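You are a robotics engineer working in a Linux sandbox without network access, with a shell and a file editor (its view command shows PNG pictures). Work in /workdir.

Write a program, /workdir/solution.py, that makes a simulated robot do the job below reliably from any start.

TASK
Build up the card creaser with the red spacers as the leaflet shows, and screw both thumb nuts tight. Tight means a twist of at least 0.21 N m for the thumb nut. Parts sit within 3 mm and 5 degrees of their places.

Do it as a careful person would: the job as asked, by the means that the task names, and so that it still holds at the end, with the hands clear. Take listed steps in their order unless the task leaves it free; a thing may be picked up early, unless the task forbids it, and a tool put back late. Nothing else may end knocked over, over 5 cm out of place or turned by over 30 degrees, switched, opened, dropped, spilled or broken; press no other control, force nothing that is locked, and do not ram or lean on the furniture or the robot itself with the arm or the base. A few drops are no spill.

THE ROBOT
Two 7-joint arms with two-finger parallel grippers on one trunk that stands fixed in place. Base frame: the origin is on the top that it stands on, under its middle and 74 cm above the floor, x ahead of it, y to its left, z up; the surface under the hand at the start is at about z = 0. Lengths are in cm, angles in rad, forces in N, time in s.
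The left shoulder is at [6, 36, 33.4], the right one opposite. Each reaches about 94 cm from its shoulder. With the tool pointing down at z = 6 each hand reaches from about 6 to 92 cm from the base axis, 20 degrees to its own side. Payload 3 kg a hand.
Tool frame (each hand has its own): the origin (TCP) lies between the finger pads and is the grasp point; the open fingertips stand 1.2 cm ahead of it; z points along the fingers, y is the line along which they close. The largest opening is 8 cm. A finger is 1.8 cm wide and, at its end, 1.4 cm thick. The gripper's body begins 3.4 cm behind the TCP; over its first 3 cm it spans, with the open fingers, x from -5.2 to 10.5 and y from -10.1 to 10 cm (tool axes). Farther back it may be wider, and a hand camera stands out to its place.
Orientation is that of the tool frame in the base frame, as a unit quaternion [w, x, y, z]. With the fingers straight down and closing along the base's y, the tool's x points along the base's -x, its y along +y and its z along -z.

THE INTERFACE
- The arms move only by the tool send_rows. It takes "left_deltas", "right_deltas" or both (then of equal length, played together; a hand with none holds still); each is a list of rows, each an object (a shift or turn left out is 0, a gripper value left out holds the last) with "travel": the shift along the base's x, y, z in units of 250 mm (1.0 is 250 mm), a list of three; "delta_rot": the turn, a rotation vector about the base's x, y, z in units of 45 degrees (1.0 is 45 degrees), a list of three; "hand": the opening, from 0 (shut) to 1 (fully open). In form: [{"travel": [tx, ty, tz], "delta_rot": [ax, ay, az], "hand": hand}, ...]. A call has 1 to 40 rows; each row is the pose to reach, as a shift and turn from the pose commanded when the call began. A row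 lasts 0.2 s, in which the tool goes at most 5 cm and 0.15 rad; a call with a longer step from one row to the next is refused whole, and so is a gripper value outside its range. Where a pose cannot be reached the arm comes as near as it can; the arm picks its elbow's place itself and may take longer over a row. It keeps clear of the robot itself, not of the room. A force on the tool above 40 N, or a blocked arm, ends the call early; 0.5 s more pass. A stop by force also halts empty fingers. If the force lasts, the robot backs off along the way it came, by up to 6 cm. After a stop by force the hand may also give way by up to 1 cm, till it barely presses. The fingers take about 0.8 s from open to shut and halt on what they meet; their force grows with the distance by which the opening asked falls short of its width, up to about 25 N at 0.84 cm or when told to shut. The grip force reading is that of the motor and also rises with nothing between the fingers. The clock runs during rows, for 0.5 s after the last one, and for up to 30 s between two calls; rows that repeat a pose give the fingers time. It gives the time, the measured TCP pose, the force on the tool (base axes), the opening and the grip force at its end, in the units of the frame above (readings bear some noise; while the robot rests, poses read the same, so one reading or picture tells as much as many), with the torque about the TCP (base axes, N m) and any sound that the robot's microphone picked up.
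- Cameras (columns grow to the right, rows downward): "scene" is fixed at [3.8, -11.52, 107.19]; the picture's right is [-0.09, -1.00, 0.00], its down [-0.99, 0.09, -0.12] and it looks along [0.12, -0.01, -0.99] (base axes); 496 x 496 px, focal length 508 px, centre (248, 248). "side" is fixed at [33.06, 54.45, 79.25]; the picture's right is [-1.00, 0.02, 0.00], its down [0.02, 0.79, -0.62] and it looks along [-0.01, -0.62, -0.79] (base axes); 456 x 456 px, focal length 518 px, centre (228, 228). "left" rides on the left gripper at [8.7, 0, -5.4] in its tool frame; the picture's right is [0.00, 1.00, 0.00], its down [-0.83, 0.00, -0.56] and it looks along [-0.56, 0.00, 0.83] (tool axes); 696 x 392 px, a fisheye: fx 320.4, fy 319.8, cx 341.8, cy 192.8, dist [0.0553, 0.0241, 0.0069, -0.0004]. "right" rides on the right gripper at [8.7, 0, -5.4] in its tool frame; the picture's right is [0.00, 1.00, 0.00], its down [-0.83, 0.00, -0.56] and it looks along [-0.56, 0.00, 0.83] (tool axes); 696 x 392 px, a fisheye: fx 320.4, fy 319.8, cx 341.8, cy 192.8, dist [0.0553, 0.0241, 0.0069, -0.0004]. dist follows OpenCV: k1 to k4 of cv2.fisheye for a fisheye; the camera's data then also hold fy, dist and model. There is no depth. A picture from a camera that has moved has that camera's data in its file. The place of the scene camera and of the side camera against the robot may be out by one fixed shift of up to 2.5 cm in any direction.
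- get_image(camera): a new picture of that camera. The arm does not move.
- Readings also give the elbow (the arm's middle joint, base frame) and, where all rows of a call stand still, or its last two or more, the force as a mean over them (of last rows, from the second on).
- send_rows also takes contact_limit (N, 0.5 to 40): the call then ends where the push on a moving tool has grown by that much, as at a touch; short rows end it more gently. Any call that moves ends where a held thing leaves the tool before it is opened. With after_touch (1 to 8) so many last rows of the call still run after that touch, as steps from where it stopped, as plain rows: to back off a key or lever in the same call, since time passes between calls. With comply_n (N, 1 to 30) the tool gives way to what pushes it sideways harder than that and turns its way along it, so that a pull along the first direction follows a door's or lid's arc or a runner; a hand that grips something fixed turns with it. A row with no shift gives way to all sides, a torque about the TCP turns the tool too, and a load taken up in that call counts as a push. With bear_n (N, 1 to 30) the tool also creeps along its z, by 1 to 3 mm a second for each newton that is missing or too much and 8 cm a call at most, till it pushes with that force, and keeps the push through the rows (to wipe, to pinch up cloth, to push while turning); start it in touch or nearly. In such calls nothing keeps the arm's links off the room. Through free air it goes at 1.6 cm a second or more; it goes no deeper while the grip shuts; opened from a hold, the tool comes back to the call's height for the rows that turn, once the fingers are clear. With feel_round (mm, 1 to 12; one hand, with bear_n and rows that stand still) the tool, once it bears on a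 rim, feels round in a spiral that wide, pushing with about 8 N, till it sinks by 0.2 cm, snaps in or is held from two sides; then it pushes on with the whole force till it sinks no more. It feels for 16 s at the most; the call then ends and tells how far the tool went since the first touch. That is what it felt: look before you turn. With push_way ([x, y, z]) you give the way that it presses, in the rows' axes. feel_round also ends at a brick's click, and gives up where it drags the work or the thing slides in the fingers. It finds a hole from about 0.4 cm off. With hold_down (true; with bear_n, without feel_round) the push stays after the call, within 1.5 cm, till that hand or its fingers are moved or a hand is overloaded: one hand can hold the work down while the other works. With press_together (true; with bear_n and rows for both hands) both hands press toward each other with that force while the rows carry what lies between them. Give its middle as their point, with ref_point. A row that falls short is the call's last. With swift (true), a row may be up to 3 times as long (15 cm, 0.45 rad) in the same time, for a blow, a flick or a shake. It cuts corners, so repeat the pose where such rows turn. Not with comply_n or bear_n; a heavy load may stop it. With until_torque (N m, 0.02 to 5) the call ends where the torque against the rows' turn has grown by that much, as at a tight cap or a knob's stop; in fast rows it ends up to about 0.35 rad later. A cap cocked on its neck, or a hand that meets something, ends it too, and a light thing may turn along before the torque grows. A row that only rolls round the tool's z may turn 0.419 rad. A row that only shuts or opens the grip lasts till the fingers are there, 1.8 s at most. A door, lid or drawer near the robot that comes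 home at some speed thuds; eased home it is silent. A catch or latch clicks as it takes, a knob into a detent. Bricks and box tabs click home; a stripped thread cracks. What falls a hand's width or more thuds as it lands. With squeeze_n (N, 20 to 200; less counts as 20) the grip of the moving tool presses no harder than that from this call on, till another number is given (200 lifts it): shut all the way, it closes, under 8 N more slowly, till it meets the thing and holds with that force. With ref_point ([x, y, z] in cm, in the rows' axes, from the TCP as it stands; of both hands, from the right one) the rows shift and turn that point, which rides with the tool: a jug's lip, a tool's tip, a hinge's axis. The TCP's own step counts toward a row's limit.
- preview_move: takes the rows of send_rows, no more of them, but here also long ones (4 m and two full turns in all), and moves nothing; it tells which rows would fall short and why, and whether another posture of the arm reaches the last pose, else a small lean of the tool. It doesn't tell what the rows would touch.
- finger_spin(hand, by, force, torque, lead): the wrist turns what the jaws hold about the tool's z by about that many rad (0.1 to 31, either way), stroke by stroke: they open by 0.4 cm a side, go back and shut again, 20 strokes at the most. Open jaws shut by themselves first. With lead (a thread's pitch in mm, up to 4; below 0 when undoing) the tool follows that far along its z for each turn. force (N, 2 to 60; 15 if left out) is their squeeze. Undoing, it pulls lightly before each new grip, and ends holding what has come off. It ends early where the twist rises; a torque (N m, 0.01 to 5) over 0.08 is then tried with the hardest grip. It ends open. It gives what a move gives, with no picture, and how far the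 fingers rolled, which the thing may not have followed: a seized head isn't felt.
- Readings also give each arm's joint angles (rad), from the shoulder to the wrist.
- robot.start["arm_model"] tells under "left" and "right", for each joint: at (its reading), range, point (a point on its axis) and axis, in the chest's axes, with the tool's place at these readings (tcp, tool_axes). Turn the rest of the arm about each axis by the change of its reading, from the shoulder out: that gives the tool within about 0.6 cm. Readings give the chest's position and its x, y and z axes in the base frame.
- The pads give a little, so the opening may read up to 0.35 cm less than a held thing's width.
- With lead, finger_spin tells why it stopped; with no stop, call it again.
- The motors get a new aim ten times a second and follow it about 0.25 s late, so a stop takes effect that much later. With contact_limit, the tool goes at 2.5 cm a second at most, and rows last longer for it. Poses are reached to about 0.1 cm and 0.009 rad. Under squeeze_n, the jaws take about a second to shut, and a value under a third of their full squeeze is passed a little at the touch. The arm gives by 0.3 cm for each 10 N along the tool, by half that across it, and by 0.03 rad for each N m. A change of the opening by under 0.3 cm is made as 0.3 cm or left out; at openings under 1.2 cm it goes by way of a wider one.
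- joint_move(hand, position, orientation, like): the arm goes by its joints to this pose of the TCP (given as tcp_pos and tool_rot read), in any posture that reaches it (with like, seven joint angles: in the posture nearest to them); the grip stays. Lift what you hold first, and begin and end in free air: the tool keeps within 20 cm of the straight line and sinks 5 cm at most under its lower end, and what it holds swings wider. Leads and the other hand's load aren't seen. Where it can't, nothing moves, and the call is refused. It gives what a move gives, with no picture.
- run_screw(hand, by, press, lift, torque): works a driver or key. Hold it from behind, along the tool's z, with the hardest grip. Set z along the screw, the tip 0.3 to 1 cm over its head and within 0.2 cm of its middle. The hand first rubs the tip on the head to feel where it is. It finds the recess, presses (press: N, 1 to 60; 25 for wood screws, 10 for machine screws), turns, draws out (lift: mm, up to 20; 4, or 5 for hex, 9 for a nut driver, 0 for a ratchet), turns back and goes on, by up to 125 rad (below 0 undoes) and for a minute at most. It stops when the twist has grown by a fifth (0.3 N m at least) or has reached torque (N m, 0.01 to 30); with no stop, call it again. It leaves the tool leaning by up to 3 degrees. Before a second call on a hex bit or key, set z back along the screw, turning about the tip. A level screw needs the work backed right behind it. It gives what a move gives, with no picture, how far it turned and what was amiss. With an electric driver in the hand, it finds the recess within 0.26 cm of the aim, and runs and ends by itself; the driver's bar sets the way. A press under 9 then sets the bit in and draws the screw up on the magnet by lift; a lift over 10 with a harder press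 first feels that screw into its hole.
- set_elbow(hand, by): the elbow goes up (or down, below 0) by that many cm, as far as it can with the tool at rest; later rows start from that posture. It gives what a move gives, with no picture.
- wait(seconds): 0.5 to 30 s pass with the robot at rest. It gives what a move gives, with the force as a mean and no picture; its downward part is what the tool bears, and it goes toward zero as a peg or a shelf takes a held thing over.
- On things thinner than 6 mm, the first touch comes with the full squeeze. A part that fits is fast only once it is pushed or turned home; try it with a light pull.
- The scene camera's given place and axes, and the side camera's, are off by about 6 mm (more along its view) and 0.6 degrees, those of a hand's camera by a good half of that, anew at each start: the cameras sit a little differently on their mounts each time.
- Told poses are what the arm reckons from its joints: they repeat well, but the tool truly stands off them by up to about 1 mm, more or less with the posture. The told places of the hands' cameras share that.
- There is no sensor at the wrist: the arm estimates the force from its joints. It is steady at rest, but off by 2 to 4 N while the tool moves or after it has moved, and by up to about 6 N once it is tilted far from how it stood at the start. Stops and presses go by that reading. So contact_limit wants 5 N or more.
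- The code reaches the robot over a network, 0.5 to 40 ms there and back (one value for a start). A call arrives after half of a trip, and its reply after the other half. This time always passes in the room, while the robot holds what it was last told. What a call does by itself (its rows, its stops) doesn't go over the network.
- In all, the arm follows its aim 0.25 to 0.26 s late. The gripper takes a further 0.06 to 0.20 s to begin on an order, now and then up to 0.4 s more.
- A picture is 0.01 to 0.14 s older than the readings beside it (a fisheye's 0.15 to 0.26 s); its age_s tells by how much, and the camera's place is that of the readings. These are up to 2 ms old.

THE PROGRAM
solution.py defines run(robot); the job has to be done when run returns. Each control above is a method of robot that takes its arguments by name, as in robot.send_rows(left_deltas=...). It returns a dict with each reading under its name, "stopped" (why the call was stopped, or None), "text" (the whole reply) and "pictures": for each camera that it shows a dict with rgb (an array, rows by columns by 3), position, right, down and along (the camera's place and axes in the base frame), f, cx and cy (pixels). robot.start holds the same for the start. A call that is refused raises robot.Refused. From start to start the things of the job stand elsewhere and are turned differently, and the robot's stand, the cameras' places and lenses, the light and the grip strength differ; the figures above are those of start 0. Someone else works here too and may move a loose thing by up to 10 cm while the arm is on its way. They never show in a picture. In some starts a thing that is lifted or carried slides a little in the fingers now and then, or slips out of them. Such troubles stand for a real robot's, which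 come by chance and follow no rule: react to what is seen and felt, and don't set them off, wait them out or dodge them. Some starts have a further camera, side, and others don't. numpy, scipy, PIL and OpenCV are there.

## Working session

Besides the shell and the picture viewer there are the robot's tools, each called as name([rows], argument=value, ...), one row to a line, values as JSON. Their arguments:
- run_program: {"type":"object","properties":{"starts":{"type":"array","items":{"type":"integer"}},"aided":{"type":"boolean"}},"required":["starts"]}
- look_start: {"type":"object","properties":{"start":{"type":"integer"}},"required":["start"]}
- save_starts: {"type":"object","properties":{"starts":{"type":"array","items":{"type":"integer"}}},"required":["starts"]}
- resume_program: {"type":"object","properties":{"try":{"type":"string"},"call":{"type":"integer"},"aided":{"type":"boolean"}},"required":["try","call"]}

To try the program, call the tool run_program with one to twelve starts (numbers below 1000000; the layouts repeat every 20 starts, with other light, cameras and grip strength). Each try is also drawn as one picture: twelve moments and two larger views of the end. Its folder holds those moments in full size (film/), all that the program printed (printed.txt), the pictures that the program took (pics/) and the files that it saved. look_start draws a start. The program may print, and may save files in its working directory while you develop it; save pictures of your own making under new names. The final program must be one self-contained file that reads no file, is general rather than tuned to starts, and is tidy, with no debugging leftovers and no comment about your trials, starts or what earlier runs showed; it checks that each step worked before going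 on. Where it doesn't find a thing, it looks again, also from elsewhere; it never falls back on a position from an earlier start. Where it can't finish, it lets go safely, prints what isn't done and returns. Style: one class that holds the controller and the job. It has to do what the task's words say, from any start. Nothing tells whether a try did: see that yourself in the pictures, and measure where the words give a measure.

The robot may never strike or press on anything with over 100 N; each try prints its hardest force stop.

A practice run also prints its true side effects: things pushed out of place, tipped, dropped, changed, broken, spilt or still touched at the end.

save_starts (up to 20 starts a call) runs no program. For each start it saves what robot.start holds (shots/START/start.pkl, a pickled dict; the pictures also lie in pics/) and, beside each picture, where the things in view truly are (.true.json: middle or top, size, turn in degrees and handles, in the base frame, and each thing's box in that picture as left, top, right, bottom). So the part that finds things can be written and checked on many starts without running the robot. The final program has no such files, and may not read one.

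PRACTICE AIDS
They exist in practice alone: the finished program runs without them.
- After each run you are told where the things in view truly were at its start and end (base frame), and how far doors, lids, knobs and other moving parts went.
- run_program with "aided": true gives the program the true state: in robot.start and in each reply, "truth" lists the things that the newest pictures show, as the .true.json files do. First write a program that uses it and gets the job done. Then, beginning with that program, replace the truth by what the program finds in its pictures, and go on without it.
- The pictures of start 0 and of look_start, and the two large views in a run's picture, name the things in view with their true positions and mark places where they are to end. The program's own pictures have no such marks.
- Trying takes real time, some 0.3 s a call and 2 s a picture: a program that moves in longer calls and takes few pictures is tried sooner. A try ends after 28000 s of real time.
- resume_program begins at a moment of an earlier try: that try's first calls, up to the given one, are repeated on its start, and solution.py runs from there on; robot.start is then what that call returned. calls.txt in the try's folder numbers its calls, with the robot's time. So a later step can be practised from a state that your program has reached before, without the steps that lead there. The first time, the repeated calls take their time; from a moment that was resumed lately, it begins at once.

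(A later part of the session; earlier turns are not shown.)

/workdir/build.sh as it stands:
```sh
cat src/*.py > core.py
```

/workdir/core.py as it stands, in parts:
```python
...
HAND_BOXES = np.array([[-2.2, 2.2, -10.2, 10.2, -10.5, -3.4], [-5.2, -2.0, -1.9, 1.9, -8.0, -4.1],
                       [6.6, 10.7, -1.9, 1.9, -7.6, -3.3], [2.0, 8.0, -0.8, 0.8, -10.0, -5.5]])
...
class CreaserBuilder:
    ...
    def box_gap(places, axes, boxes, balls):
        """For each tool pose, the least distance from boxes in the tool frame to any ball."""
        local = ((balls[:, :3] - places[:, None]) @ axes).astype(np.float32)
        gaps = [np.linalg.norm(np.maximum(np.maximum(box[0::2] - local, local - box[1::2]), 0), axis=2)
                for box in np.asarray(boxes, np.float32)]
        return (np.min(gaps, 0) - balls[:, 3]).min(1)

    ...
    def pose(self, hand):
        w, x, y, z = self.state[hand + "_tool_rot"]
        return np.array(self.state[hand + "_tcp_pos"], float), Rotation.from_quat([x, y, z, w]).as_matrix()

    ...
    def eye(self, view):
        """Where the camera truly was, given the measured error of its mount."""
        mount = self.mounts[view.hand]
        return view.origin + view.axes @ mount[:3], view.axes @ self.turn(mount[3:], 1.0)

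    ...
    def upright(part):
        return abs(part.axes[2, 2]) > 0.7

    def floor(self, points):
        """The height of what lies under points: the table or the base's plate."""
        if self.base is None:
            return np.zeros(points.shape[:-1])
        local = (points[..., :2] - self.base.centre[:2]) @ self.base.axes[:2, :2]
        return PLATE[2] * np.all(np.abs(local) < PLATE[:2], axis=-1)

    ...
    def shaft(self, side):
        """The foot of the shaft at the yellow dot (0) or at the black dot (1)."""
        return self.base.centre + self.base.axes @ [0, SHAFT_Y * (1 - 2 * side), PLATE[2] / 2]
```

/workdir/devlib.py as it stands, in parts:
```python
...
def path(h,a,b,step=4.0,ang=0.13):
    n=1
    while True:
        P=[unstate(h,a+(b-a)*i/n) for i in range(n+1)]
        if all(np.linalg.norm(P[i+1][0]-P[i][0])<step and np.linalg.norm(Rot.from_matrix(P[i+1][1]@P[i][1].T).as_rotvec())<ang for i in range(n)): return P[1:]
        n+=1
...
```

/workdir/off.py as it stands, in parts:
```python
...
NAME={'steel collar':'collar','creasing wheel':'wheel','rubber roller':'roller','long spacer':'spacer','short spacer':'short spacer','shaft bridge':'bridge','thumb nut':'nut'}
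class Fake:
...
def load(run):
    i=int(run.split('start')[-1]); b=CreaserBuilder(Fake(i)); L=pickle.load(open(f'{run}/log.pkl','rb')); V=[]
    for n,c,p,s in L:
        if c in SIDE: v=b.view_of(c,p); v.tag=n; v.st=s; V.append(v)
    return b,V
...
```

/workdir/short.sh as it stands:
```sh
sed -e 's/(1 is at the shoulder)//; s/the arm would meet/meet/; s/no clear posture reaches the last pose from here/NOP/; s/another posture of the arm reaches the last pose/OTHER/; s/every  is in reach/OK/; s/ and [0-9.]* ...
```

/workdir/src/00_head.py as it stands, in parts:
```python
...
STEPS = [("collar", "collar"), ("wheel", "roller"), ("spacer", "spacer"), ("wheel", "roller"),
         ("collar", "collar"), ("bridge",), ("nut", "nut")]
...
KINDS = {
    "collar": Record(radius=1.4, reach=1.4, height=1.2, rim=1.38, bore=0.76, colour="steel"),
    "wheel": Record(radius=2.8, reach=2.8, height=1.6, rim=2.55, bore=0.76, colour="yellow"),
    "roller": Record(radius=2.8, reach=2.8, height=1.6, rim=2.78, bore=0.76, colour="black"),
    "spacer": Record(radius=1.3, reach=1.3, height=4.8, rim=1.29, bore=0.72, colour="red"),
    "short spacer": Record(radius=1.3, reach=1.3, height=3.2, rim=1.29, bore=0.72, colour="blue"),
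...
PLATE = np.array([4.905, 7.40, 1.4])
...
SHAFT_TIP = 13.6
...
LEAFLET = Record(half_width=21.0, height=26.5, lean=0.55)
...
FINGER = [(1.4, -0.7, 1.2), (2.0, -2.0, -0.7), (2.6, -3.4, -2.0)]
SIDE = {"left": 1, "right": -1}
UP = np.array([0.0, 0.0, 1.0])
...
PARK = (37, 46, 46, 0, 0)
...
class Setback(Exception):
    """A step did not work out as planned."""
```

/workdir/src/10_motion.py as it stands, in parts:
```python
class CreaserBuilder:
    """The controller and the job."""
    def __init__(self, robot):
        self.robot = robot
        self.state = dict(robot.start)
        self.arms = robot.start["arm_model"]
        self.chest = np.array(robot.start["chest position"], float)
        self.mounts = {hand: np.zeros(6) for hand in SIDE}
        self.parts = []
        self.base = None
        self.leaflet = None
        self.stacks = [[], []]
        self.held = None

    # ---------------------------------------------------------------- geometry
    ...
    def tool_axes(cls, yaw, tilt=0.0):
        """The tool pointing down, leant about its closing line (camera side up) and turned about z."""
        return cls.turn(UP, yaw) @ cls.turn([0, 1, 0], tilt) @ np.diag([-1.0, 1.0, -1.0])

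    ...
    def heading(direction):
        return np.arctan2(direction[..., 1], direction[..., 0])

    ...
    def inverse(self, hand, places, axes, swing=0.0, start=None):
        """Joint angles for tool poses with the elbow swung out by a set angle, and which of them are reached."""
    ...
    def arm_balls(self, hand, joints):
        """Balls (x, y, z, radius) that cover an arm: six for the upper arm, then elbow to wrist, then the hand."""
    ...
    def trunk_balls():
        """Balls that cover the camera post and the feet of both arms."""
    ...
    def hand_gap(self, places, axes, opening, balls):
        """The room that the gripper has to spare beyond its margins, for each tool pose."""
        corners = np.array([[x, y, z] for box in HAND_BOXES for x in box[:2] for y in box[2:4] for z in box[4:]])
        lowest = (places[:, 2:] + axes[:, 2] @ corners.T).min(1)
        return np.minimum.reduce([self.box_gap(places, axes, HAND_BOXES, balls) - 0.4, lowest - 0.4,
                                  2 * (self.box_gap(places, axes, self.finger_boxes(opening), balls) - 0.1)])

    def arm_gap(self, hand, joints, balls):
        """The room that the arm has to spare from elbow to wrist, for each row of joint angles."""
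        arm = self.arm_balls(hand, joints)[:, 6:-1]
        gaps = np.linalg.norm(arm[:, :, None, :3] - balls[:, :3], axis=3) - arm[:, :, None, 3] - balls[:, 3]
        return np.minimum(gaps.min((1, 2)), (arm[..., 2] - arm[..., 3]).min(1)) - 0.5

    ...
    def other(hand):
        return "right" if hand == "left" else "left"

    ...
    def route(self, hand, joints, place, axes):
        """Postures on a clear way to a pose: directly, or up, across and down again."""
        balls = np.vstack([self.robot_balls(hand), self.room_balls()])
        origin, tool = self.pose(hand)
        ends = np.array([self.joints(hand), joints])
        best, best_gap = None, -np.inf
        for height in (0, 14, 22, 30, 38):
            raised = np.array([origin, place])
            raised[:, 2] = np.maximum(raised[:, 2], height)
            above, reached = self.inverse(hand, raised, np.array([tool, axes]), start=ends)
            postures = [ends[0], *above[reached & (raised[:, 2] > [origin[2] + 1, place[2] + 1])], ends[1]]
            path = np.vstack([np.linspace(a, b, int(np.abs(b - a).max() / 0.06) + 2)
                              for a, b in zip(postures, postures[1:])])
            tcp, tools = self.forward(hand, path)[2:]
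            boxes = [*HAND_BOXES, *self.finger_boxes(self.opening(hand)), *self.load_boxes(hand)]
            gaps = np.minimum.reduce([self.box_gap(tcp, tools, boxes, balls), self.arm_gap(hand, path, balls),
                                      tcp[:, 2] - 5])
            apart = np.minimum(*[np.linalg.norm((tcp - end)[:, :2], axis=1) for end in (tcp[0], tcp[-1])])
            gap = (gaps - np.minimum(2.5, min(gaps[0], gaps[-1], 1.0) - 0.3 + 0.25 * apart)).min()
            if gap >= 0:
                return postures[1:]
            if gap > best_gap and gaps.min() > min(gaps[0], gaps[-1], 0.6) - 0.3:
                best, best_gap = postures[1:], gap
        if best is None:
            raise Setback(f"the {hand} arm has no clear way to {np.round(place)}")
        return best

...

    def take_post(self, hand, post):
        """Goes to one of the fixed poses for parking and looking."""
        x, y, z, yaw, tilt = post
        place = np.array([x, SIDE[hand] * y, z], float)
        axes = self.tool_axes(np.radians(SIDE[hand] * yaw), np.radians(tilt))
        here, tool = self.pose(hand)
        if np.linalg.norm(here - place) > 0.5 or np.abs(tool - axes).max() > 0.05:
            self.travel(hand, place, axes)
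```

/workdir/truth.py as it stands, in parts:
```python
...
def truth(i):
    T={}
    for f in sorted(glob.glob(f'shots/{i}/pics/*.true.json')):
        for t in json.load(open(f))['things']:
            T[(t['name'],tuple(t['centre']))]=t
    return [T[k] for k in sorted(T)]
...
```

View /workdir/v/a.png

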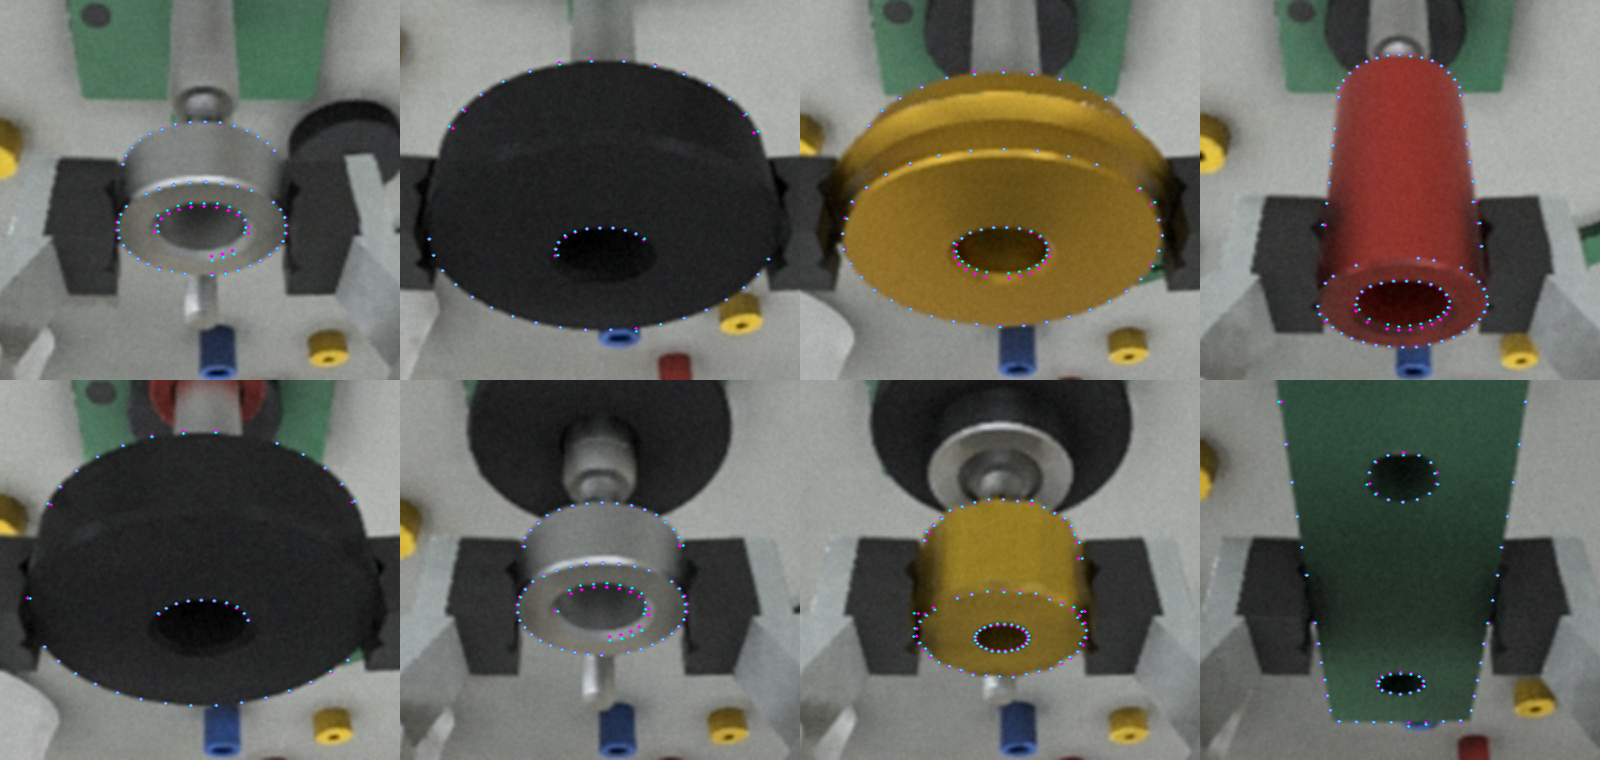

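```bash
cd /workdir; cat > src/30_plan.py <<'EOF'
    # ---------------------------------------------------------------- planning

    @staticmethod
    def part_balls(part):
        """Small balls that line a part's skin."""
        shape = KINDS[part.kind]
        if part.kind == "bridge":
            rim = [(x, y) for x in np.linspace(-1, 1, 12) * (shape.reach - 0.4) for y in (-1.1, 0, 1.1)]
        else:
            angles = np.linspace(0, 2 * np.pi, int(8 * shape.radius), endpoint=False)
            rim = (shape.radius - 0.4) * np.c_[np.cos(angles), np.sin(angles)]
        levels = np.linspace(1, -1, int(shape.height / 1.1) + 1) * (shape.height / 2 - 0.4)
        points = np.array([(x, y, z) for x, y in rim for z in levels]) @ part.axes.T + part.centre
        return np.c_[points, np.full(len(points), 0.5)]

    def room_balls(self, without=None, finished=False):
        """Balls that cover the leaflet, the loose parts and the creaser, as it is or as it will be when finished."""
        if self.leaflet is None:
            return np.zeros((0, 4))
        sheet = [(LEAFLET.lean * z + 0.5, y, z) for z in np.linspace(0.5, LEAFLET.height, 12)
                 for y in np.linspace(-1, 1, 19) * LEAFLET.half_width]
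        plate = [(x, y, 0.3) for x in np.linspace(-1, 1, 10) * (PLATE[0] - 0.4)
                 for y in np.linspace(-1, 1, 15) * (PLATE[1] - 0.4)]
        plate += [(x, side * y, -0.4) for side in (1, -1) for x in (-0.8, 0, 0.8) for y in (8.0, 8.7, 9.4)]
        shafts = [self.shaft(side) + z * UP for side in (0, 1) for z in np.arange(SHAFT_TIP - PLATE[2] - 0.7, 0, -0.8)]
        groups = [(sheet @ self.leaflet.axes.T + self.leaflet.foot, 1.3),
                  (plate @ self.base.axes.T + self.base.centre, 0.5), (np.array(shafts), 0.8)]
        parts = [part for part in self.parts if part is not without]
        parts += [seat for seat in self.seats if seat.filled or finished]
        return np.vstack([np.c_[points, np.full(len(points), radius)] for points, radius in groups]
                         + [self.part_balls(part) for part in parts])

    def load_boxes(self, hand):
        """What a hand holds, as a box in its tool frame."""
        if self.held is None or self.held.hand != hand:
            return []
        balls = self.part_balls(self.held)
        return [np.c_[balls[:, :3].min(0) - 0.5, balls[:, :3].max(0) + 0.5].ravel()]

    def lay_out_seats(self):
        """Lists the places of all parts on the shafts, in the leaflet's order."""
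        height = 0.0
        for kinds in STEPS:
            for side, kind in enumerate(kinds):
                sides = (side,) if len(kinds) == 2 else (0, 1)
                foot = np.mean([self.shaft(k) for k in sides], 0) + height * UP
                self.seats.append(Record(kind=kind, sides=sides, centre=foot + KINDS[kind].height / 2 * UP,
                                         axes=self.base.axes @ self.turn(UP, np.pi / 2), filled=False))
            height += KINDS[kinds[0]].height

    def fitting_axes(self, hand):
        """The tool over a shaft: its jaws close across the row of shafts, its camera is on the arm's own side."""
        yaw = self.heading(self.base.axes[:, 0])
        return self.tool_axes((yaw + np.pi / 2) % np.pi - np.pi / 2 - SIDE[hand] * np.pi / 2)

    def serves(self, hand, side):
        """Whether a hand can work on a shaft with room to spare."""
        places = self.shaft(side) * [1, 1, 0] + np.outer([SHAFT_TIP - 3, SHAFT_TIP + 9], UP)
        joints, reached = self.inverse(hand, places, np.array([self.fitting_axes(hand)] * 2))
        low, high = np.transpose(self.arms[hand]["range"])
        return reached.all() and np.minimum(joints - low, high - joints).min() > 0.15

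    def hands_for(self, seat):
        return [hand for hand in SIDE if all((hand, side) in self.aims for side in seat.sides)]

    @staticmethod
    def grip_height(kind, tilt):
        """How far above a standing part's foot the TCP goes, so that the fingertips just clear the table."""
        tips = 1.2 * np.cos(tilt) + 0.9 * np.abs(np.sin(tilt)) + 0.15
        return np.maximum(tips + (0.25 if kind == "nut" else 0), KINDS[kind].height - 0.6)

    def grip_choices(self, part, tilts):
        """Ways to take a part: for each the TCP, the tool's yaw and its tilt."""
        shape = KINDS[part.kind]
        if not self.upright(part):
            yaws = self.heading(part.axes[:, 2]) + np.array([0, np.pi])
            return [(part.centre * [1, 1, 0] + self.tool_axes(yaw)[:, 0] * max(0, shape.height / 2 - 1.1)
                     + (self.floor(part.centre) + max(1.75, shape.radius)) * UP, yaw, RIGHTING.take) for yaw in yaws]
        yaws, shifts = np.arange(24) * np.pi / 12, [0]
        if part.kind == "bridge":
            yaws = self.heading(part.axes[:, 0]) + np.array([0, np.pi])
            shifts = [0, -1.5, 1.5, -3, 3] if len(tilts) > 1 else [0]
        return [(part.centre + shift * part.axes[:, 0] + (self.grip_height(part.kind, tilt) - shape.height / 2) * UP,
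                 yaw, tilt) for yaw in yaws for tilt in tilts for shift in shifts]

    @staticmethod
    def way_out(places, axes):
        """From a grip: a short lift, then back along the fingers to where the camera looks from."""
        lifted = places + 1.5 * UP
        return lifted, lifted - 5.5 * axes[..., 2]

    def workable(self, hand, choices, opening, balls, swing=0.0):
        """Those of the choices that a hand reaches without touching anything, the best first."""
        if not choices:
            return []
        places, yaws, tilts = map(np.array, zip(*choices))
        axes = self.tool_axes(yaws, tilts)
        lifted, backs = self.way_out(places, axes)
        balls = np.vstack([balls, self.trunk_balls(), self.parked[self.other(hand)]])
        near = balls[np.linalg.norm(balls[:, :3] - places.mean(0), axis=1) - balls[:, 3] < 24]
        gaps = np.min([self.hand_gap(stop, axes, opening, near) for stop in (places, (lifted + backs) / 2, backs)], 0)
        keep = np.flatnonzero(gaps > 0)
        if not len(keep):
            return []
        low, reached_low = self.inverse(hand, places[keep], axes[keep], swing)
        high, reached_high = self.inverse(hand, backs[keep], axes[keep], start=low)
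        tall = balls[balls[:, 2] + balls[:, 3] > 3]
        gaps = np.minimum.reduce([gaps[keep], self.arm_gap(hand, low, tall), self.arm_gap(hand, high, tall)])
        limits = np.array(self.arms[hand]["range"])
        slack = np.abs(np.array([low, high])[..., None] - limits).min((0, 2, 3))
        scores = (np.minimum(gaps, 1.5) + 3 * np.minimum(slack, 0.3) - 0.8 * np.abs(tilts[keep])
                  - 0.08 * np.abs(high[:, 6] + 0.6) - 0.1 * np.linalg.norm(places[keep, :2] - places[:, :2].mean(0), axis=1))
        return [Record(hand=hand, place=places[k], axes=axes[k], yaw=yaws[k], tilt=tilts[k], opening=opening,
                       joints=high[n], gap=gaps[n], score=scores[n])
                for n in np.argsort(-scores) if gaps[n] > 0 and reached_low[n] and reached_high[n] for k in [keep[n]]]

    def grips(self, part, hands, tilts=(0.0,), swing=0.0, finished=False):
        """Workable grips on a part, the best first, leaving out any like those that the robot turned down."""
        balls = self.room_balls(without=part, finished=finished)
        choices = self.grip_choices(part, tilts)
        grips = [grip for hand in hands
                 for grip in self.workable(hand, choices, 2 * KINDS[part.kind].radius + JAW_PLAY, balls, swing)]
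        grips = [grip for grip in grips if not any(
            grip.hand == bad.hand and np.linalg.norm(grip.place - bad.place) < 1 and np.abs(grip.axes - bad.axes).max() < 0.2
            and abs(grip.joints[2] - bad.joints[2]) < 0.2 for bad in self.turned_down)]
        return sorted(grips, key=lambda grip: -grip.score)

    def ready(self, part, finished=False):
        """Whether a part can be taken from straight above by a hand that serves both shafts."""
        hands = self.hands_for(Record(sides=(0, 1)))
        return self.upright(part) and bool(self.grips(part, hands, finished=finished))

    def awkward_grips(self, part, finished=False):
        """Grips on a part with the tool leant and, failing that, with the elbow swung out as well."""
        for swings in [(0.0,), (0.5, -0.5, 1.0, -1.0)]:
            grips = [grip for swing in swings for grip in self.grips(part, SIDE, TILTS, swing, finished)]
            if grips:
                return sorted(grips, key=lambda grip: -grip.score)
        return []

    def open_spot(self, part, grip):
        """A way to set a part down, held by a grip, on a free spot where it is ready to be fitted."""
        shape = KINDS[part.kind]
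        balls = self.room_balls(without=part)
        solid = np.vstack([balls, self.trunk_balls()])
        solid = solid[solid[:, 2] - solid[:, 3] < 12]
        spots = self.base.centre[:2] + np.mgrid[-10:24:2, -44:45:2].reshape(2, -1).T
        room = (np.linalg.norm(spots[:, None] - solid[:, :2], axis=2) - solid[:, 3]).min(1) - shape.reach
        shoulders = {hand: self.parked[hand][1, :2] for hand in SIDE}
        stretch = np.min([np.abs(np.linalg.norm(spots - shoulders[hand], axis=1) - 52)
                          for hand in self.hands_for(Record(sides=(0, 1)))], 0)
        stretch = np.maximum(stretch, np.abs(np.linalg.norm(spots - shoulders[grip.hand], axis=1) - 52))
        worth = np.minimum(room, 4.5) - 0.3 * np.maximum(stretch - 14, 0) - 0.02 * np.linalg.norm(spots - part.centre[:2], axis=1)
        tilt = grip.tilt if self.upright(part) else RIGHTING.leave
        turn = 0.0 if self.upright(part) else grip.tilt - np.pi / 2
        offset = self.tool_axes(0, grip.tilt if self.upright(part) else turn) @ (grip.axes.T @ (grip.place - part.centre))
        for spot in [spots[k] for k in np.argsort(-worth) if room[k] > 1.5][:40:2]:
            centre = np.r_[spot, shape.height / 2]
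            choices = [(centre + self.turn(UP, yaw) @ offset, yaw, tilt) for yaw in np.arange(12) * np.pi / 6]
            for way in self.workable(grip.hand, choices, grip.opening, balls)[:3]:
                moved = Record(kind=part.kind, centre=centre, axes=self.turn(UP, way.yaw))
                if way.gap > 0.5 and self.ready(moved, finished=True):
                    return way, moved
        raise Setback(f"there is no free spot for the {part.kind}")

EOF
python3 - <<'EOF'
p='/workdir/src/00_head.py'; s=open(p).read()
s=s.replace('''SIDE = {"left"''','''JAW_PLAY = 1.0
# Leans of the tool for parts that it cannot reach from straight above, and for standing up a fallen part.
TILTS = np.radians([0, -20, -10, 12, 24, 35, 45])
RIGHTING = Record(take=np.radians(46), leave=np.radians(-27))
SIDE = {"left"''')
open(p,'w').write(s)
p='/workdir/src/10_motion.py'; s=open(p).read()
s=s.replace('''        self.stacks = [[], []]
        self.held = None
''','''        self.seats = []
        self.aims = {}
        self.held = None
        self.turned_down = []
        self.parked = {hand: self.arm_balls(hand, self.inverse(hand, *(value[None] for value in self.post(hand, PARK)))[0])[0]
                       for hand in SIDE}
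''')
s=s.replace('''    def take_post(self, hand, post):
        """Goes to one of the fixed poses for parking and looking."""
        x, y, z, yaw, tilt = post
        place = np.array([x, SIDE[hand] * y, z], float)
        axes = self.tool_axes(np.radians(SIDE[hand] * yaw), np.radians(tilt))
''','''    def post(self, hand, post):
        """One of the fixed poses for parking and looking, on a hand's own side."""
        x, y, z, yaw, tilt = post
        return np.array([x, SIDE[hand] * y, z], float), self.tool_axes(np.radians(SIDE[hand] * yaw), np.radians(tilt))

    def take_post(self, hand, post):
        place, axes = self.post(hand, post)
''')
s=s.replace("tcp[:, 2] - 5])","tcp[:, 2] - (5 if self.leaflet else LEAFLET.height + 2)])")
open(p,'w').write(s)
EOF
sh build.sh
cat > t4.py <<'EOF'
from off import *
import json,sys
from truth import truth
bases=json.load(open('bases.json'))
def setup(i):
    b=CreaserBuilder(Fake(i)); by=min((-13,-3,7),key=lambda y:abs(y-bases[str(i)][1]))
    b.base=Record(kind='base',centre=np.array([23.5,by,.7]),axes=np.eye(3))
    for t in truth(i):
        c=np.array(t['centre'],float); A=b.turn(UP,np.radians(t['yaw']))
        if 'leaflet' in t['name']: A=A@b.turn(UP,np.pi/2); b.leaflet=Record(foot=c*[1,1,0]-9.2*A[:,0],axes=A)
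        else: b.parts.append(Record(kind=NAME[t['name']],centre=c,axes=A))
    b.lay_out_seats(); b.aims={(h,s):0 for h in SIDE for s in(0,1) if b.serves(h,s)}
    return b
if __name__=='__main__':
  for i in map(int,sys.argv[1:]):
    b=setup(i); t=time.time(); out=[]
    for p in b.parts:
        if p.kind=='short spacer' or b.ready(p,True): continue
        s=f'{p.kind}{p.centre[:2].round().astype(int).tolist()}'
        if b.ready(p): s+='R'
        G=b.awkward_grips(p,True)
        if not G: s+='!'; G=b.awkward_grips(p)
        if not G: s+='NONE'
        else:
            g=G[0]; s+=f'{g.hand[0]}/t{np.degrees(g.tilt):.0f}/g{g.gap:.1f}'+(f'/sw{g.joints[2]:.1f}' if abs(g.joints[2])>.1 else '')
            try: w,m=b.open_spot(p,g)
            except Setback: s+='NOSPOT'
        out.append(s)
    print(i,len(b.parts),b.base.centre[1],''.join(h[0]+str(s) for h,s in b.aims),' '.join(out),'%.0fs'%(time.time()-t),flush=True)
EOF
cat truth.py | head -20; (python3 t4.py 0 1 2 3 4 5 6 7 8 9 > o1.txt 2>&1 & python3 t4.py 10 11 12 13 14 15 16 17 18 19 > o2.txt 2>&1; wait); cat o1.txt o2.txt
```

```text
import json,glob,pickle,numpy as np
def truth(i):
    T={}
    for f in sorted(glob.glob(f'shots/{i}/pics/*.true.json')):
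        for t in json.load(open(f))['things']:
            T[(t['name'],tuple(t['centre']))]=t
    return [T[k] for k in sorted(T)]
if __name__=='__main__':
  for i in range(20):
    s=pickle.load(open(f'shots/{i}/start.pkl','rb'))
    print('==',i,s['left_tcp_pos'],s['right_tcp_pos'],s['left_tool_rot'],s['chest position'],s['arm_model']['left']['point'][0],s['arm_model']['right']['point'][0],'scene',s['pictures']['scene']['position'],s['pictures']['scene']['f'],s['pictures']['scene']['rgb'].shape,s['pictures']['left']['f'],s['pictures']['left']['rgb'].shape)
    d={}
    for t in truth(i): d.setdefault(t['name'],[]).append((t['centre'][0],t['centre'][1])+((t['yaw'],) if t['name'] in('shaft bridge','creaser leaflet') or 'base' in t['name'] else ()))
    print('   ',d)
0 14 -3.0 l0l1r0r1 spacer[30, -46]l/t-20/g1.4 collar[10, -24]l/t-20/g0.4 collar[16, 1]Rl/t-10/g0.0/sw-0.5 4s
1 14 7.0 l1r0r1 wheel[7, 12]r/t12/g1.7 wheel[45, 44]l/t0/g4.2 spacer[24, -14]l/t0/g4.4 spacer[27, 27]r/t-10/g1.5 roller[33, -29]l/t0/g4.2 collar[12, -18]l/t-10/g2.5 collar[31, 38]r/t-10/g1.6 4s
2 14 -3.0 l0l1r0r1 wheel[25, 36]r/t24/g1.9 collar[11, 10]r/t12/g1.3 collar[14, 26]r/t-10/g0.6 collar[36, -42]r/t24/g2.8 3s
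3 14 7.0 l1r0r1 wheel[8, 13]r/t12/g2.6 wheel[28, 32]r/t12/g1.6 spacer[32, -25]l/t0/g5.5 bridge[42, 2]r/t24/g1.0 collar[13, 6]!r/t-10/g0.9 nut[29, -2]Rr/t-10/g0.6 5s
4 14 -13.0 l0l1 wheel[23, 27]r/t-10/g1.6 spacer[24, 12]r/t0/g5.7 spacer[33, -43]l/t-20/g2.4 roller[7, -19]l/t-10/g2.5 roller[17, -29]l/t12/g0.6 bridge[49, -40]r/t12/g1.7 3s
5 13 -3.0 l0l1r0r1 wheel[11, 6]r/t24/g0.7 collar[30, -5]R!l/t-10/g0.7 3s
6 14 -3.0 l0l1r0r1 wheel[10, 1]!NONE nut[36, -44]r/t24/g3.1 3s
7 14 -3.0 l0l1r0r1 wheel[8, 23]r/t-20/g0.6 spacer[28, 34]r/t-20/g2.1 roller[11, 0]!NONE nut[15, -25]l/t-10/g1.6 5s
8 14 -13.0 l0l1 wheel[23, 11]r/t0/g2.2 spacer[33, -37]l/t-10/g2.9 roller[42, -43]r/t12/g2.0 2s
9 13 -3.0 l0l1r0 wheel[20, 18]r/t0/g1.5 spacer[21, 10]r/t0/g1.7 spacer[50, -33]r/t-20/g1.6 collar[14, 3]Rr/t35/g0.3 2s
10 14 7.0 l1r0r1 spacer[24, 33]r/t35/g2.0 roller[13, -7]l/t0/g1.9 collar[22, -13]l/t0/g2.7 collar[32, 38]r/t12/g1.7 nut[27, -20]l/t0/g2.8 3s
11 14 -3.0 l0l1r0 wheel[6, 14]r/t-10/g1.7 spacer[32, 19]r/t0/g5.8 collar[11, 2]!NONE collar[13, -5]Rl/t12/g0.1 collar[14, -23]l/t-10/g1.2 nut[17, 11]r/t0/g1.6 nut[37, 35]r/t0/g2.1 5s
12 14 -3.0 l0l1r0 wheel[28, 18]r/t0/g3.1 spacer[34, 38]r/t-10/g2.1 collar[19, -38]l/t-10/g1.5 collar[20, 14]r/t0/g2.5 collar[32, -5]Rl/t-10/g0.9 nut[12, 3]r/t45/g0.0 3s
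Traceback (most recent call last):
  File "/workdir/t4.py", line 26, in <module>
    try: w,m=b.open_spot(p,g)
             ~~~~~~~~~~~^^^^^
  File "/workdir/core.py", line 725, in open_spot
    for way in self.workable(grip.hand, choices, grip.opening, balls)[:3]:
               ~~~~~~~~~~~~~^^^^^^^^^^^^^^^^^^^^^^^^^^^^^^^^^^^^^^^^^
  File "/workdir/core.py", line 666, in workable
    gaps = np.min([self.hand_gap(stop, axes, opening, near) for stop in (places, (lifted + backs) / 2, backs)], 0)
                   ~~~~~~~~~~~~~^^^^^^^^^^^^^^^^^^^^^^^^^^^
  File "/workdir/core.py", line 182, in hand_gap
    return np.minimum.reduce([self.box_gap(places, axes, HAND_BOXES, balls) - 0.4, lowest - 0.4,
                              ~~~~~~~~~~~~^^^^^^^^^^^^^^^^^^^^^^^^^^^^^^^^^
  File "/workdir/core.py", line 171, in box_gap
    return (np.min(gaps, 0) - balls[:, 3]).min(1)
           ~~~~~~~~~~~~~~~~~~~~~~~~~~~~~~~~~~~^^^
ValueError: zero-size array to reduction operation minimum which has no identity
```

```bash
cd /workdir; sed -i 's/- balls\[:, 3\]).min(1)$/- balls[:, 3]).min(1, initial=np.inf)/' src/10_motion.py; sh build.sh; cat > solution.py <<'EOF'
import sys,time,pickle; sys.path.insert(0,'/workdir')
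from core import *
def run(robot):
    b=CreaserBuilder(robot); rng=np.random.default_rng(int(abs(robot.start['left_tcp_pos'][0])*100)); out=[]
    for h in sorted(SIDE,key=lambda h:-SIDE[h]*b.pose(h)[0][1]): b.take_post(h,PARK)
    t0=time.time()
    for h in SIDE:
        s=SIDE[h]; b.take_post(h,(22,-2,30,-90,0)); n=0
        B=np.vstack([b.trunk_balls(),b.parked[b.other(h)]])
        while n<110:
            mode=n%3
            xy=[rng.uniform(8,14),rng.uniform(-5,5)] if mode<2 else [rng.uniform(3,28),-s*rng.uniform(12,42)]
            yaw=rng.uniform(-np.pi,np.pi); tilt=np.radians(rng.uniform(-22,50)); A=b.tool_axes(yaw,tilt); p=np.r_[xy,1.65]
            q,ok=b.inverse(h,p[None],A[None])
            if not ok[0]: continue
            gh=b.box_gap(p[None],A[None],HAND_BOXES,B)[0]; ga=b.arm_gap(h,q,B)[0]+.5
            if not -1.5<min(gh,ga)<3.5: continue
            n+=1; p0,R0=b.pose(h); rv=Rotation.from_matrix(A@R0.T).as_rotvec()
            rows=[{'travel':list((x-p0)/25),'delta_rot':list(rv/(np.pi/4)),'hand':.6} for x in(p+[6,0,22],p-7*A[:,2]+1.5*UP,p)]
            try: r=robot.preview_move(**{h+'_deltas':rows})['text']
            except robot.Refused as e: r='REF '+str(e)
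            out.append((h,p,yaw,tilt,q[0],gh,ga,r))
        b.take_post(h,PARK)
    pickle.dump((out,b.joints('left'),b.joints('right')),open('oracle.pkl','wb')); print(time.time()-t0)
EOF
```

```text
(no output)
```

run_program(starts=[6,7,11], aided=true)

```text
start 6: the program ran to its end; ended at 28 s after 231 calls; force stops 0; side effects: none; picture: runs/015_start6/film.png
truly, at the start (base frame, cm): steel collar middle [42.9, 9.3, 0.6], turned -168.0 degrees; creasing wheel middle [10.5, 1.2, 0.8], turned 166.0 degrees; long spacer middle [27.3, 23.1, 2.4], turned -35.0 degrees; creasing wheel middle [39.8, 23.6, 0.8], turned 141.0 degrees; steel collar middle [15.9, -16.5, 0.6], turned -104.0 degrees; steel collar middle [32.7, -22.3, 0.6], turned -99.0 degrees; rubber roller middle [26.0, -26.4, 0.8], turned -96.0 degrees; long spacer middle [22.4, -14.1, 2.4], turned 49.0 degrees; rubber roller middle [39.7, -27.5, 0.8], turned -161.0 degrees; steel collar middle [32.2, -15.9, 0.6], turned -160.0 degrees; shaft bridge middle [37.3, 3.3, 0.5], turned -176.0 degrees; thumb nut middle [17.9, 18.1, 0.9], turned 1.0 degrees; thumb nut middle [35.9, -43.8, 0.9], turned 119.0 degrees; creaser leaflet middle [58.6, 8.4, 13.3], turned -88.0 degrees; short spacer middle [25.0, -35.0, 1.6], turned -90.0 degrees
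truly, at the end (base frame, cm): steel collar middle [42.9, 9.3, 0.6], turned -168.0 degrees; creasing wheel middle [10.5, 1.2, 0.8], turned 166.0 degrees; long spacer middle [27.3, 23.1, 2.4], turned -35.0 degrees; creasing wheel middle [39.8, 23.6, 0.8], turned 141.0 degrees; steel collar middle [15.9, -16.5, 0.6], turned -104.0 degrees; steel collar middle [32.7, -22.3, 0.6], turned -99.0 degrees; rubber roller middle [26.0, -26.4, 0.8], turned -96.0 degrees; long spacer middle [22.4, -14.1, 2.4], turned 49.0 degrees; rubber roller middle [39.7, -27.5, 0.8], turned -161.0 degrees; steel collar middle [32.2, -15.9, 0.6], turned -160.0 degrees; shaft bridge middle [37.3, 3.3, 0.5], turned -176.0 degrees; thumb nut middle [17.9, 18.1, 0.9], turned 1.0 degrees; thumb nut middle [35.9, -43.8, 0.9], turned 119.0 degrees
92.41478753089905

start 7: the program ran to its end; ended at 28 s after 230 calls; force stops 0; side effects: none; picture: runs/015_start7/film.png
truly, at the start (base frame, cm): steel collar middle [35.2, 0.4, 0.6], turned 132.0 degrees; creasing wheel middle [7.5, 23.0, 0.8], turned 152.0 degrees; long spacer middle [28.5, 34.3, 2.4], turned 3.0 degrees; creasing wheel middle [22.6, 16.7, 0.8], turned 154.0 degrees; steel collar middle [38.2, 25.6, 0.6], turned 30.0 degrees; steel collar middle [37.1, -8.3, 0.6], turned 160.0 degrees; rubber roller middle [5.9, -13.0, 0.8], turned -68.0 degrees; long spacer middle [40.9, -44.5, 2.4], turned 70.0 degrees; rubber roller middle [10.6, -0.3, 0.8], turned 140.0 degrees; steel collar middle [41.9, -17.8, 0.6], turned 115.0 degrees; shaft bridge middle [33.2, -26.0, 0.5], turned 127.0 degrees; thumb nut middle [36.0, -13.8, 0.9], turned -5.0 degrees; thumb nut middle [15.2, -25.4, 0.9], turned 73.0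 degrees; creaser leaflet middle [57.0, -7.3, 13.3], turned -89.0 degrees; short spacer middle [25.0, -35.0, 1.6], turned -90.0 degrees
truly, at the end (base frame, cm): steel collar middle [35.2, 0.4, 0.6], turned 132.0 degrees; creasing wheel middle [7.5, 23.0, 0.8], turned 152.0 degrees; long spacer middle [28.5, 34.3, 2.4], turned 3.0 degrees; creasing wheel middle [22.6, 16.7, 0.8], turned 154.0 degrees; steel collar middle [38.2, 25.6, 0.6], turned 30.0 degrees; steel collar middle [37.1, -8.3, 0.6], turned 160.0 degrees; rubber roller middle [5.9, -13.0, 0.8], turned -68.0 degrees; long spacer middle [40.9, -44.5, 2.4], turned 70.0 degrees; rubber roller middle [10.6, -0.3, 0.8], turned 140.0 degrees; steel collar middle [41.9, -17.8, 0.6], turned 115.0 degrees; shaft bridge middle [33.2, -26.0, 0.5], turned 127.0 degrees; thumb nut middle [36.0, -13.8, 0.9], turned -5.0 degrees; thumb nut middle [15.2, -25.4, 0.9], turned 73.0 degrees
92.36865305900574

start 11: the program ran to its end; ended at 28 s after 231 calls; force stops 0; side effects: none; picture: runs/015_start11/film.png
truly, at the start (base frame, cm): steel collar middle [36.8, 5.3, 0.6], turned 71.0 degrees; creasing wheel middle [5.9, 14.2, 0.8], turned -52.0 degrees; long spacer middle [32.4, 19.4, 2.4], turned -1.0 degrees; creasing wheel middle [35.7, -4.4, 0.8], turned 109.0 degrees; steel collar middle [10.9, 2.1, 0.6], turned -26.0 degrees; steel collar middle [12.9, -4.9, 0.6], turned 96.0 degrees; rubber roller middle [27.5, -24.8, 0.8], turned -136.0 degrees; long spacer middle [17.3, -15.8, 2.4], turned 104.0 degrees; rubber roller middle [37.6, -17.2, 0.8], turned 37.0 degrees; steel collar middle [14.0, -23.3, 0.6], turned 11.0 degrees; shaft bridge middle [9.8, -12.6, 0.5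], turned 134.0 degrees; thumb nut middle [36.6, 34.8, 0.9], turned -138.0 degrees; thumb nut middle [16.7, 11.0, 0.9], turned -165.0 degrees; creaser leaflet middle [55.9, -2.7, 13.3], turned -89.0 degrees; short spacer middle [25.0, -35.0, 1.6], turned -90.0 degrees
truly, at the end (base frame, cm): steel collar middle [36.8, 5.3, 0.6], turned 71.0 degrees; creasing wheel middle [5.9, 14.2, 0.8], turned -52.0 degrees; long spacer middle [32.4, 19.4, 2.4], turned -1.0 degrees; creasing wheel middle [35.7, -4.4, 0.8], turned 109.0 degrees; steel collar middle [10.9, 2.1, 0.6], turned -26.0 degrees; steel collar middle [12.9, -4.9, 0.6], turned 96.0 degrees; rubber roller middle [27.5, -24.8, 0.8], turned -136.0 degrees; long spacer middle [17.3, -15.8, 2.4], turned 104.0 degrees; rubber roller middle [37.6, -17.2, 0.8], turned 37.0 degrees; steel collar middle [14.0, -23.3, 0.6], turned 11.0 degrees; shaft bridge middle [9.8, -12.6, 0.5], turned 134.0 degrees; thumb nut middle [36.6, 34.8, 0.9], turned -138.0 degrees; thumb nut middle [16.7, 11.0, 0.9], turned -165.0 degrees
98.0074212551117
```

```bash
cd /workdir; cat > t5.py <<'EOF'
from off import *
import collections,re
D=[]
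for r in (6,7,11): D+=pickle.load(open(f'runs/015_start{r}/oracle.pkl','rb'))[0]
C=collections.Counter(re.sub(r'[\d.]+','#',d[-1])[:260] for d in D)
for k,v in C.most_common(9): print(v,k)
def ok(t): return 2 if 'every row is in reach' in t else 1 if 'nother posture' in t and 'no other' not in t.lower() else 0
for name,sel in(('post',lambda d:abs(d[1][1])<6),('arm',lambda d:abs(d[1][1])>6)):
    for lo in np.arange(-1.5,3.5,.5):
        S=[d for d in D if sel(d) and lo<=min(d[5],d[6])<lo+.5]
        print(name,lo,'hand',[sum(ok(d[-1])==k for d in S if d[5]<d[6]) for k in(2,1,0)],'arm',[sum(ok(d[-1])==k for d in S if d[5]>=d[6]) for k in(2,1,0)])
EOF
python3 t5.py
```

```text
435 every row is in reach
11 left hand would fall short: row #, #, # (row #: the arm would meet the other arm; short by # cm and # rad; no clear posture reaches the last pose from here; it does with the tool turned by [-#, #, #] rad about the base axes)
10 left hand would fall short: row #, # (row #: the arm would meet the other arm; short by # cm and # rad; no clear posture reaches the last pose from here)
10 left hand would fall short: row #, # (row #: the arm would meet the robot's body; short by # cm and # rad; no clear posture reaches the last pose from here; it does with the tool turned by [-#, #, #] rad about the base axes)
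10 right hand would fall short: row # (row #: the arm would meet the robot's body; short by # cm and # rad; no clear posture reaches the last pose from here; it does with the tool turned by [-#, #, #] rad about the base axes)
9 left hand would fall short: row #, # (row #: the arm would meet the other arm; short by # cm and # rad; another posture of the arm reaches the last pose)
9 right hand would fall short: row #, # (row #: the arm would meet the other arm; short by # cm and # rad; another posture of the arm reaches the last pose)
9 right hand would fall short: row #, #, # (row #: the arm would meet the other arm; short by # cm and # rad; no clear posture reaches the last pose from here; it does with the tool turned by [#, #, #] rad about the base axes)
8 left hand would fall short: row # (row #: the arm would meet the robot's body; short by # cm and # rad; no clear posture reaches the last pose from here; it does with the tool turned by [-#, #, #] rad about the base axes)
post -1.5 hand [82, 2, 18] arm [7, 0, 2]
post -1.0 hand [68, 4, 4] arm [7, 0, 0]
post -0.5 hand [62, 2, 8] arm [4, 0, 0]
post 0.0 hand [47, 2, 0] arm [3, 0, 0]
post 0.5 hand [43, 1, 0] arm [1, 0, 0]
post 1.0 hand [27, 1, 0] arm [1, 0, 0]
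post 1.5 hand [17, 0, 0] arm [2, 0, 0]
post 2.0 hand [17, 0, 0] arm [0, 0, 0]
post 2.5 hand [10, 0, 0] arm [0, 0, 0]
post 3.0 hand [2, 0, 0] arm [0, 0, 0]
arm -1.5 hand [1, 0, 19] arm [0, 1, 10]
arm -1.0 hand [2, 0, 5] arm [0, 3, 9]
arm -0.5 hand [1, 1, 14] arm [0, 1, 4]
arm 0.0 hand [1, 0, 5] arm [1, 4, 4]
arm 0.5 hand [2, 3, 14] arm [1, 2, 6]
arm 1.0 hand [1, 1, 11] arm [4, 3, 5]
arm 1.5 hand [0, 1, 10] arm [3, 2, 5]
arm 2.0 hand [1, 1, 9] arm [3, 4, 1]
arm 2.5 hand [1, 4, 8] arm [1, 5, 0]
arm 3.0 hand [4, 2, 3] arm [8, 1, 0]
```

```bash
cd /workdir; cat > t5.py <<'EOF'
from off import *
import collections,re
D=[]
for r in (6,7,11): D+=pickle.load(open(f'runs/015_start{r}/oracle.pkl','rb'))[0]
def ok(t): return 2 if 'every row is in reach' in t else 1 if 'nother posture' in t and 'no other' not in t.lower() else 0
b=CreaserBuilder(Fake(6)); T=b.trunk_balls()
S=[d for d in D if abs(d[1][1])<6]
F=np.array([[b.box_gap(d[1][None],b.tool_axes(d[2],d[3])[None],[box],B)[0] for B in(T[:2],T[2:6]) for box in HAND_BOXES] for d in S]); O=np.array([ok(d[-1]) for d in S])
for k in range(8):
    m=F.argmin(1)==k; print(['cyl','bracket'][k//4],['palm','motor','cam','stalk'][k%4],'ok',np.sort(F[m&(O==2),k])[:3],(m&(O==2)).sum(),'bad',np.sort(F[m&(O==0),k])[::-1])
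for d,f in zip(S,F):
    if ok(d[-1])==0 and f.min()>-1.0: print(d[0],d[1],np.degrees(d[2:4]).round(),f.round(1),round(d[6],1),re.search(r'\(row.*?rad',d[-1]).group(0)[:90])
print()
S=[d for d in D if abs(d[1][1])>6]; rows=[]
for d in S:
    o=b.other(d[0]); B=np.vstack([T[24:],b.parked[o]]); A=b.tool_axes(d[2],d[3])
    g=[b.box_gap(d[1][None],A[None],[box],B)[0] for box in HAND_BOXES[:3]]+[d[6]]
    rows.append((ok(d[-1]),int(np.argmin(g)),min(g),d))
for k in range(4):
    for o in(2,1,0): print(['palm','motor','cam','arm'][k],o,np.sort([r[2] for r in rows if r[0]==o and r[1]==k]).round(1))
EOF
python3 t5.py
```

```text
cyl palm ok [-1.17 -0.96 -0.8 ] 19 bad [-0.14 -0.39 -0.63 -0.88 -1.06 -1.06 -1.12 -1.27 -1.32 -1.32 -1.49 -1.5 ]
cyl motor ok [] 0 bad []
cyl cam ok [] 0 bad []
cyl stalk ok [] 0 bad []
bracket palm ok [-1.48 -1.45 -1.4 ] 95 bad [-0.28 -0.35 -0.79 -1.   -1.09 -1.25 -1.26 -1.31]
bracket motor ok [-1.48 -1.48 -1.47] 121 bad [-0.79 -1.24 -1.4 ]
bracket cam ok [-1.48 -1.48 -1.45] 165 bad [-0.29 -0.34 -0.35 -0.43 -0.85 -1.01 -1.08 -1.35 -1.36]
bracket stalk ok [] 0 bad []
left [12.01 -3.1   1.65] [-95.  45.] [-0.6  7.7  6.8  8.1  1.3  7.2  2.4  3.9] 4.3 (row 2: the arm would meet the other arm; short by 14.9 cm and 0.0 rad
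right [13.08 -4.12  1.65] [165.  28.] [ 4.3  1.3 13.1  8.5 -0.6 -0.8  8.5  3.7] -1.2 (row 2: the arm would meet the robot's body; short by 4.0 cm and 0.0 rad
right [ 8.08 -1.41  1.65] [42. 33.] [ 0.8  5.5  1.7  3.9 -0.4  3.9 -0.9 -0.6] 3.3 (row 3: the arm would meet the robot's body; short by 3.8 cm and 0.0 rad
right [9.67 0.55 1.65] [-63.  40.] [ 0.3  6.2  3.8  5.7  0.5  5.1 -0.3  0.8] 4.8 (row 3: the arm would meet the robot's body; short by 3.2 cm and 0.0 rad
left [8.22 4.4  1.65] [-36.  46.] [ 0.7  6.1  3.7  5.7 -0.3  4.8  0.9  1.7] 4.1 (row 3: the arm would meet the robot's body; short by 3.3 cm and 0.0 rad
right [11.19  4.15  1.65] [-57.  41.] [-0.6  7.4  6.2  7.6 -0.8  5.5  3.   3.7] 4.9 (row 3: the arm would meet the robot's body; short by 0.4 cm and 0.0 rad
left [ 9.79 -1.04  1.65] [66. 47.] [-0.1  6.1  4.4  6.   0.5  5.2  0.   1.3] 3.9 (row 3: the arm would meet the robot's body; short by 3.3 cm and 0.0 rad
left [ 8.71 -2.    1.65] [59. 49.] [-0.3  5.3  3.7  5.3  0.1  4.7 -0.4  0.6] 3.5 (row 3: the arm would meet the robot's body; short by 4.5 cm and 0.0 rad
left [9.41 1.65 1.65] [-48.  29.] [ 0.6  6.3  2.8  4.9 -0.4  4.3  0.   0.6] 3.6 (row 3: the arm would meet the robot's body; short by 2.5 cm and 0.0 rad
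left [ 8.21 -2.65  1.65] [53. 49.] [-0.2  5.2  3.4  5.1 -0.1  4.4 -0.3  0.5] 3.4 (row 3: the arm would meet the robot's body; short by 4.7 cm and 0.0 rad
left [ 9.92 -2.32  1.65] [-79.  26.] [-0.4  6.3  3.7  5.5  0.7  5.3 -0.4  0.7] 4.5 (row 3: the arm would meet the robot's body; short by 2.6 cm and 0.0 rad
right [9.88 2.29 1.65] [-62.  41.] [-0.9  6.   4.6  6.  -0.5  4.6  0.9  1.6] 4.1 (row 3: the arm would meet the robot's body; short by 3.4 cm and 0.0 rad
right [10.41  0.1   1.65] [71. 37.] [-0.4  6.4  4.5  6.2  0.4  5.2  0.3  1.4] 3.8 (row 3: the arm would meet the robot's body; short by 0.6 cm and 0.0 rad

palm 2 [3.3 6.2]
palm 1 [0.7 2.2 2.3 2.7 3.2 3.2 3.4 3.8]
palm 0 [-1.5 -1.5 -1.4 -1.4 -1.4 -1.4 -1.3 -1.3 -1.2 -1.2 -1.1 -1.1 -1.  -1.  -0.8 -0.7 -0.7 -0.5 -0.3 -0.3 -0.2 -0.1 -0.1 -0.   0.1  0.1  0.4  0.4  0.5  0.6  0.6  0.6  0.6
  0.7  0.7  0.7  0.9  0.9  0.9  1.   1.   1.   1.1  1.1  1.2  1.3  1.3  1.4  1.5  1.5  1.6  1.7  1.7  1.9  2.   2.   2.1  2.1  2.3  2.3  2.3  2.4  2.4  2.5  2.5  2.5
  2.5  2.7  2.7  2.8  2.9  2.9  2.9  3.   3.1  3.1]
motor 2 []
motor 1 []
motor 0 [-0.7 -0.4 -0.3  1.6  2.   2. ]
cam 2 [3.1]
cam 1 [2.9 3.4]
cam 0 [-1.5 -1.4 -1.4 -1.2 -0.2 -0.2 -0.2 -0.2 -0.1 -0.1  0.3  0.8  1.5  1.5  1.7]
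arm 2 [0.  0.5 1.1 1.2 1.4 1.5 1.7 1.8 2.  2.1 2.4 2.4 2.4 2.6 3.1 3.2 3.2 3.4 3.4 3.4 3.4 3.5 3.9 4.  4.2 4.4 4.6 4.7 5.1 5.1 5.2 6.3]
arm 1 [-1.4 -0.7 -0.7 -0.5 -0.3  0.   0.1  0.3  0.4  0.6  0.9  1.1  1.1  1.3  1.4  1.5  1.6  2.   2.   2.2  2.3  2.5  2.5  2.6  2.6  2.7  2.7  3.   3.5]
arm 0 [-1.5 -1.5 -1.4 -1.4 -1.4 -1.3 -1.2 -1.1 -1.1 -1.  -1.  -0.8 -0.8 -0.8 -0.8 -0.7 -0.7 -0.5 -0.5 -0.4 -0.3 -0.2 -0.1  0.1  0.1  0.3  0.5  0.6  0.6  0.7  0.7  0.8  0.9
  1.1  1.2  1.2  1.3  1.4  1.6  1.6  1.8  1.8  1.9  2.3  3. ]
```

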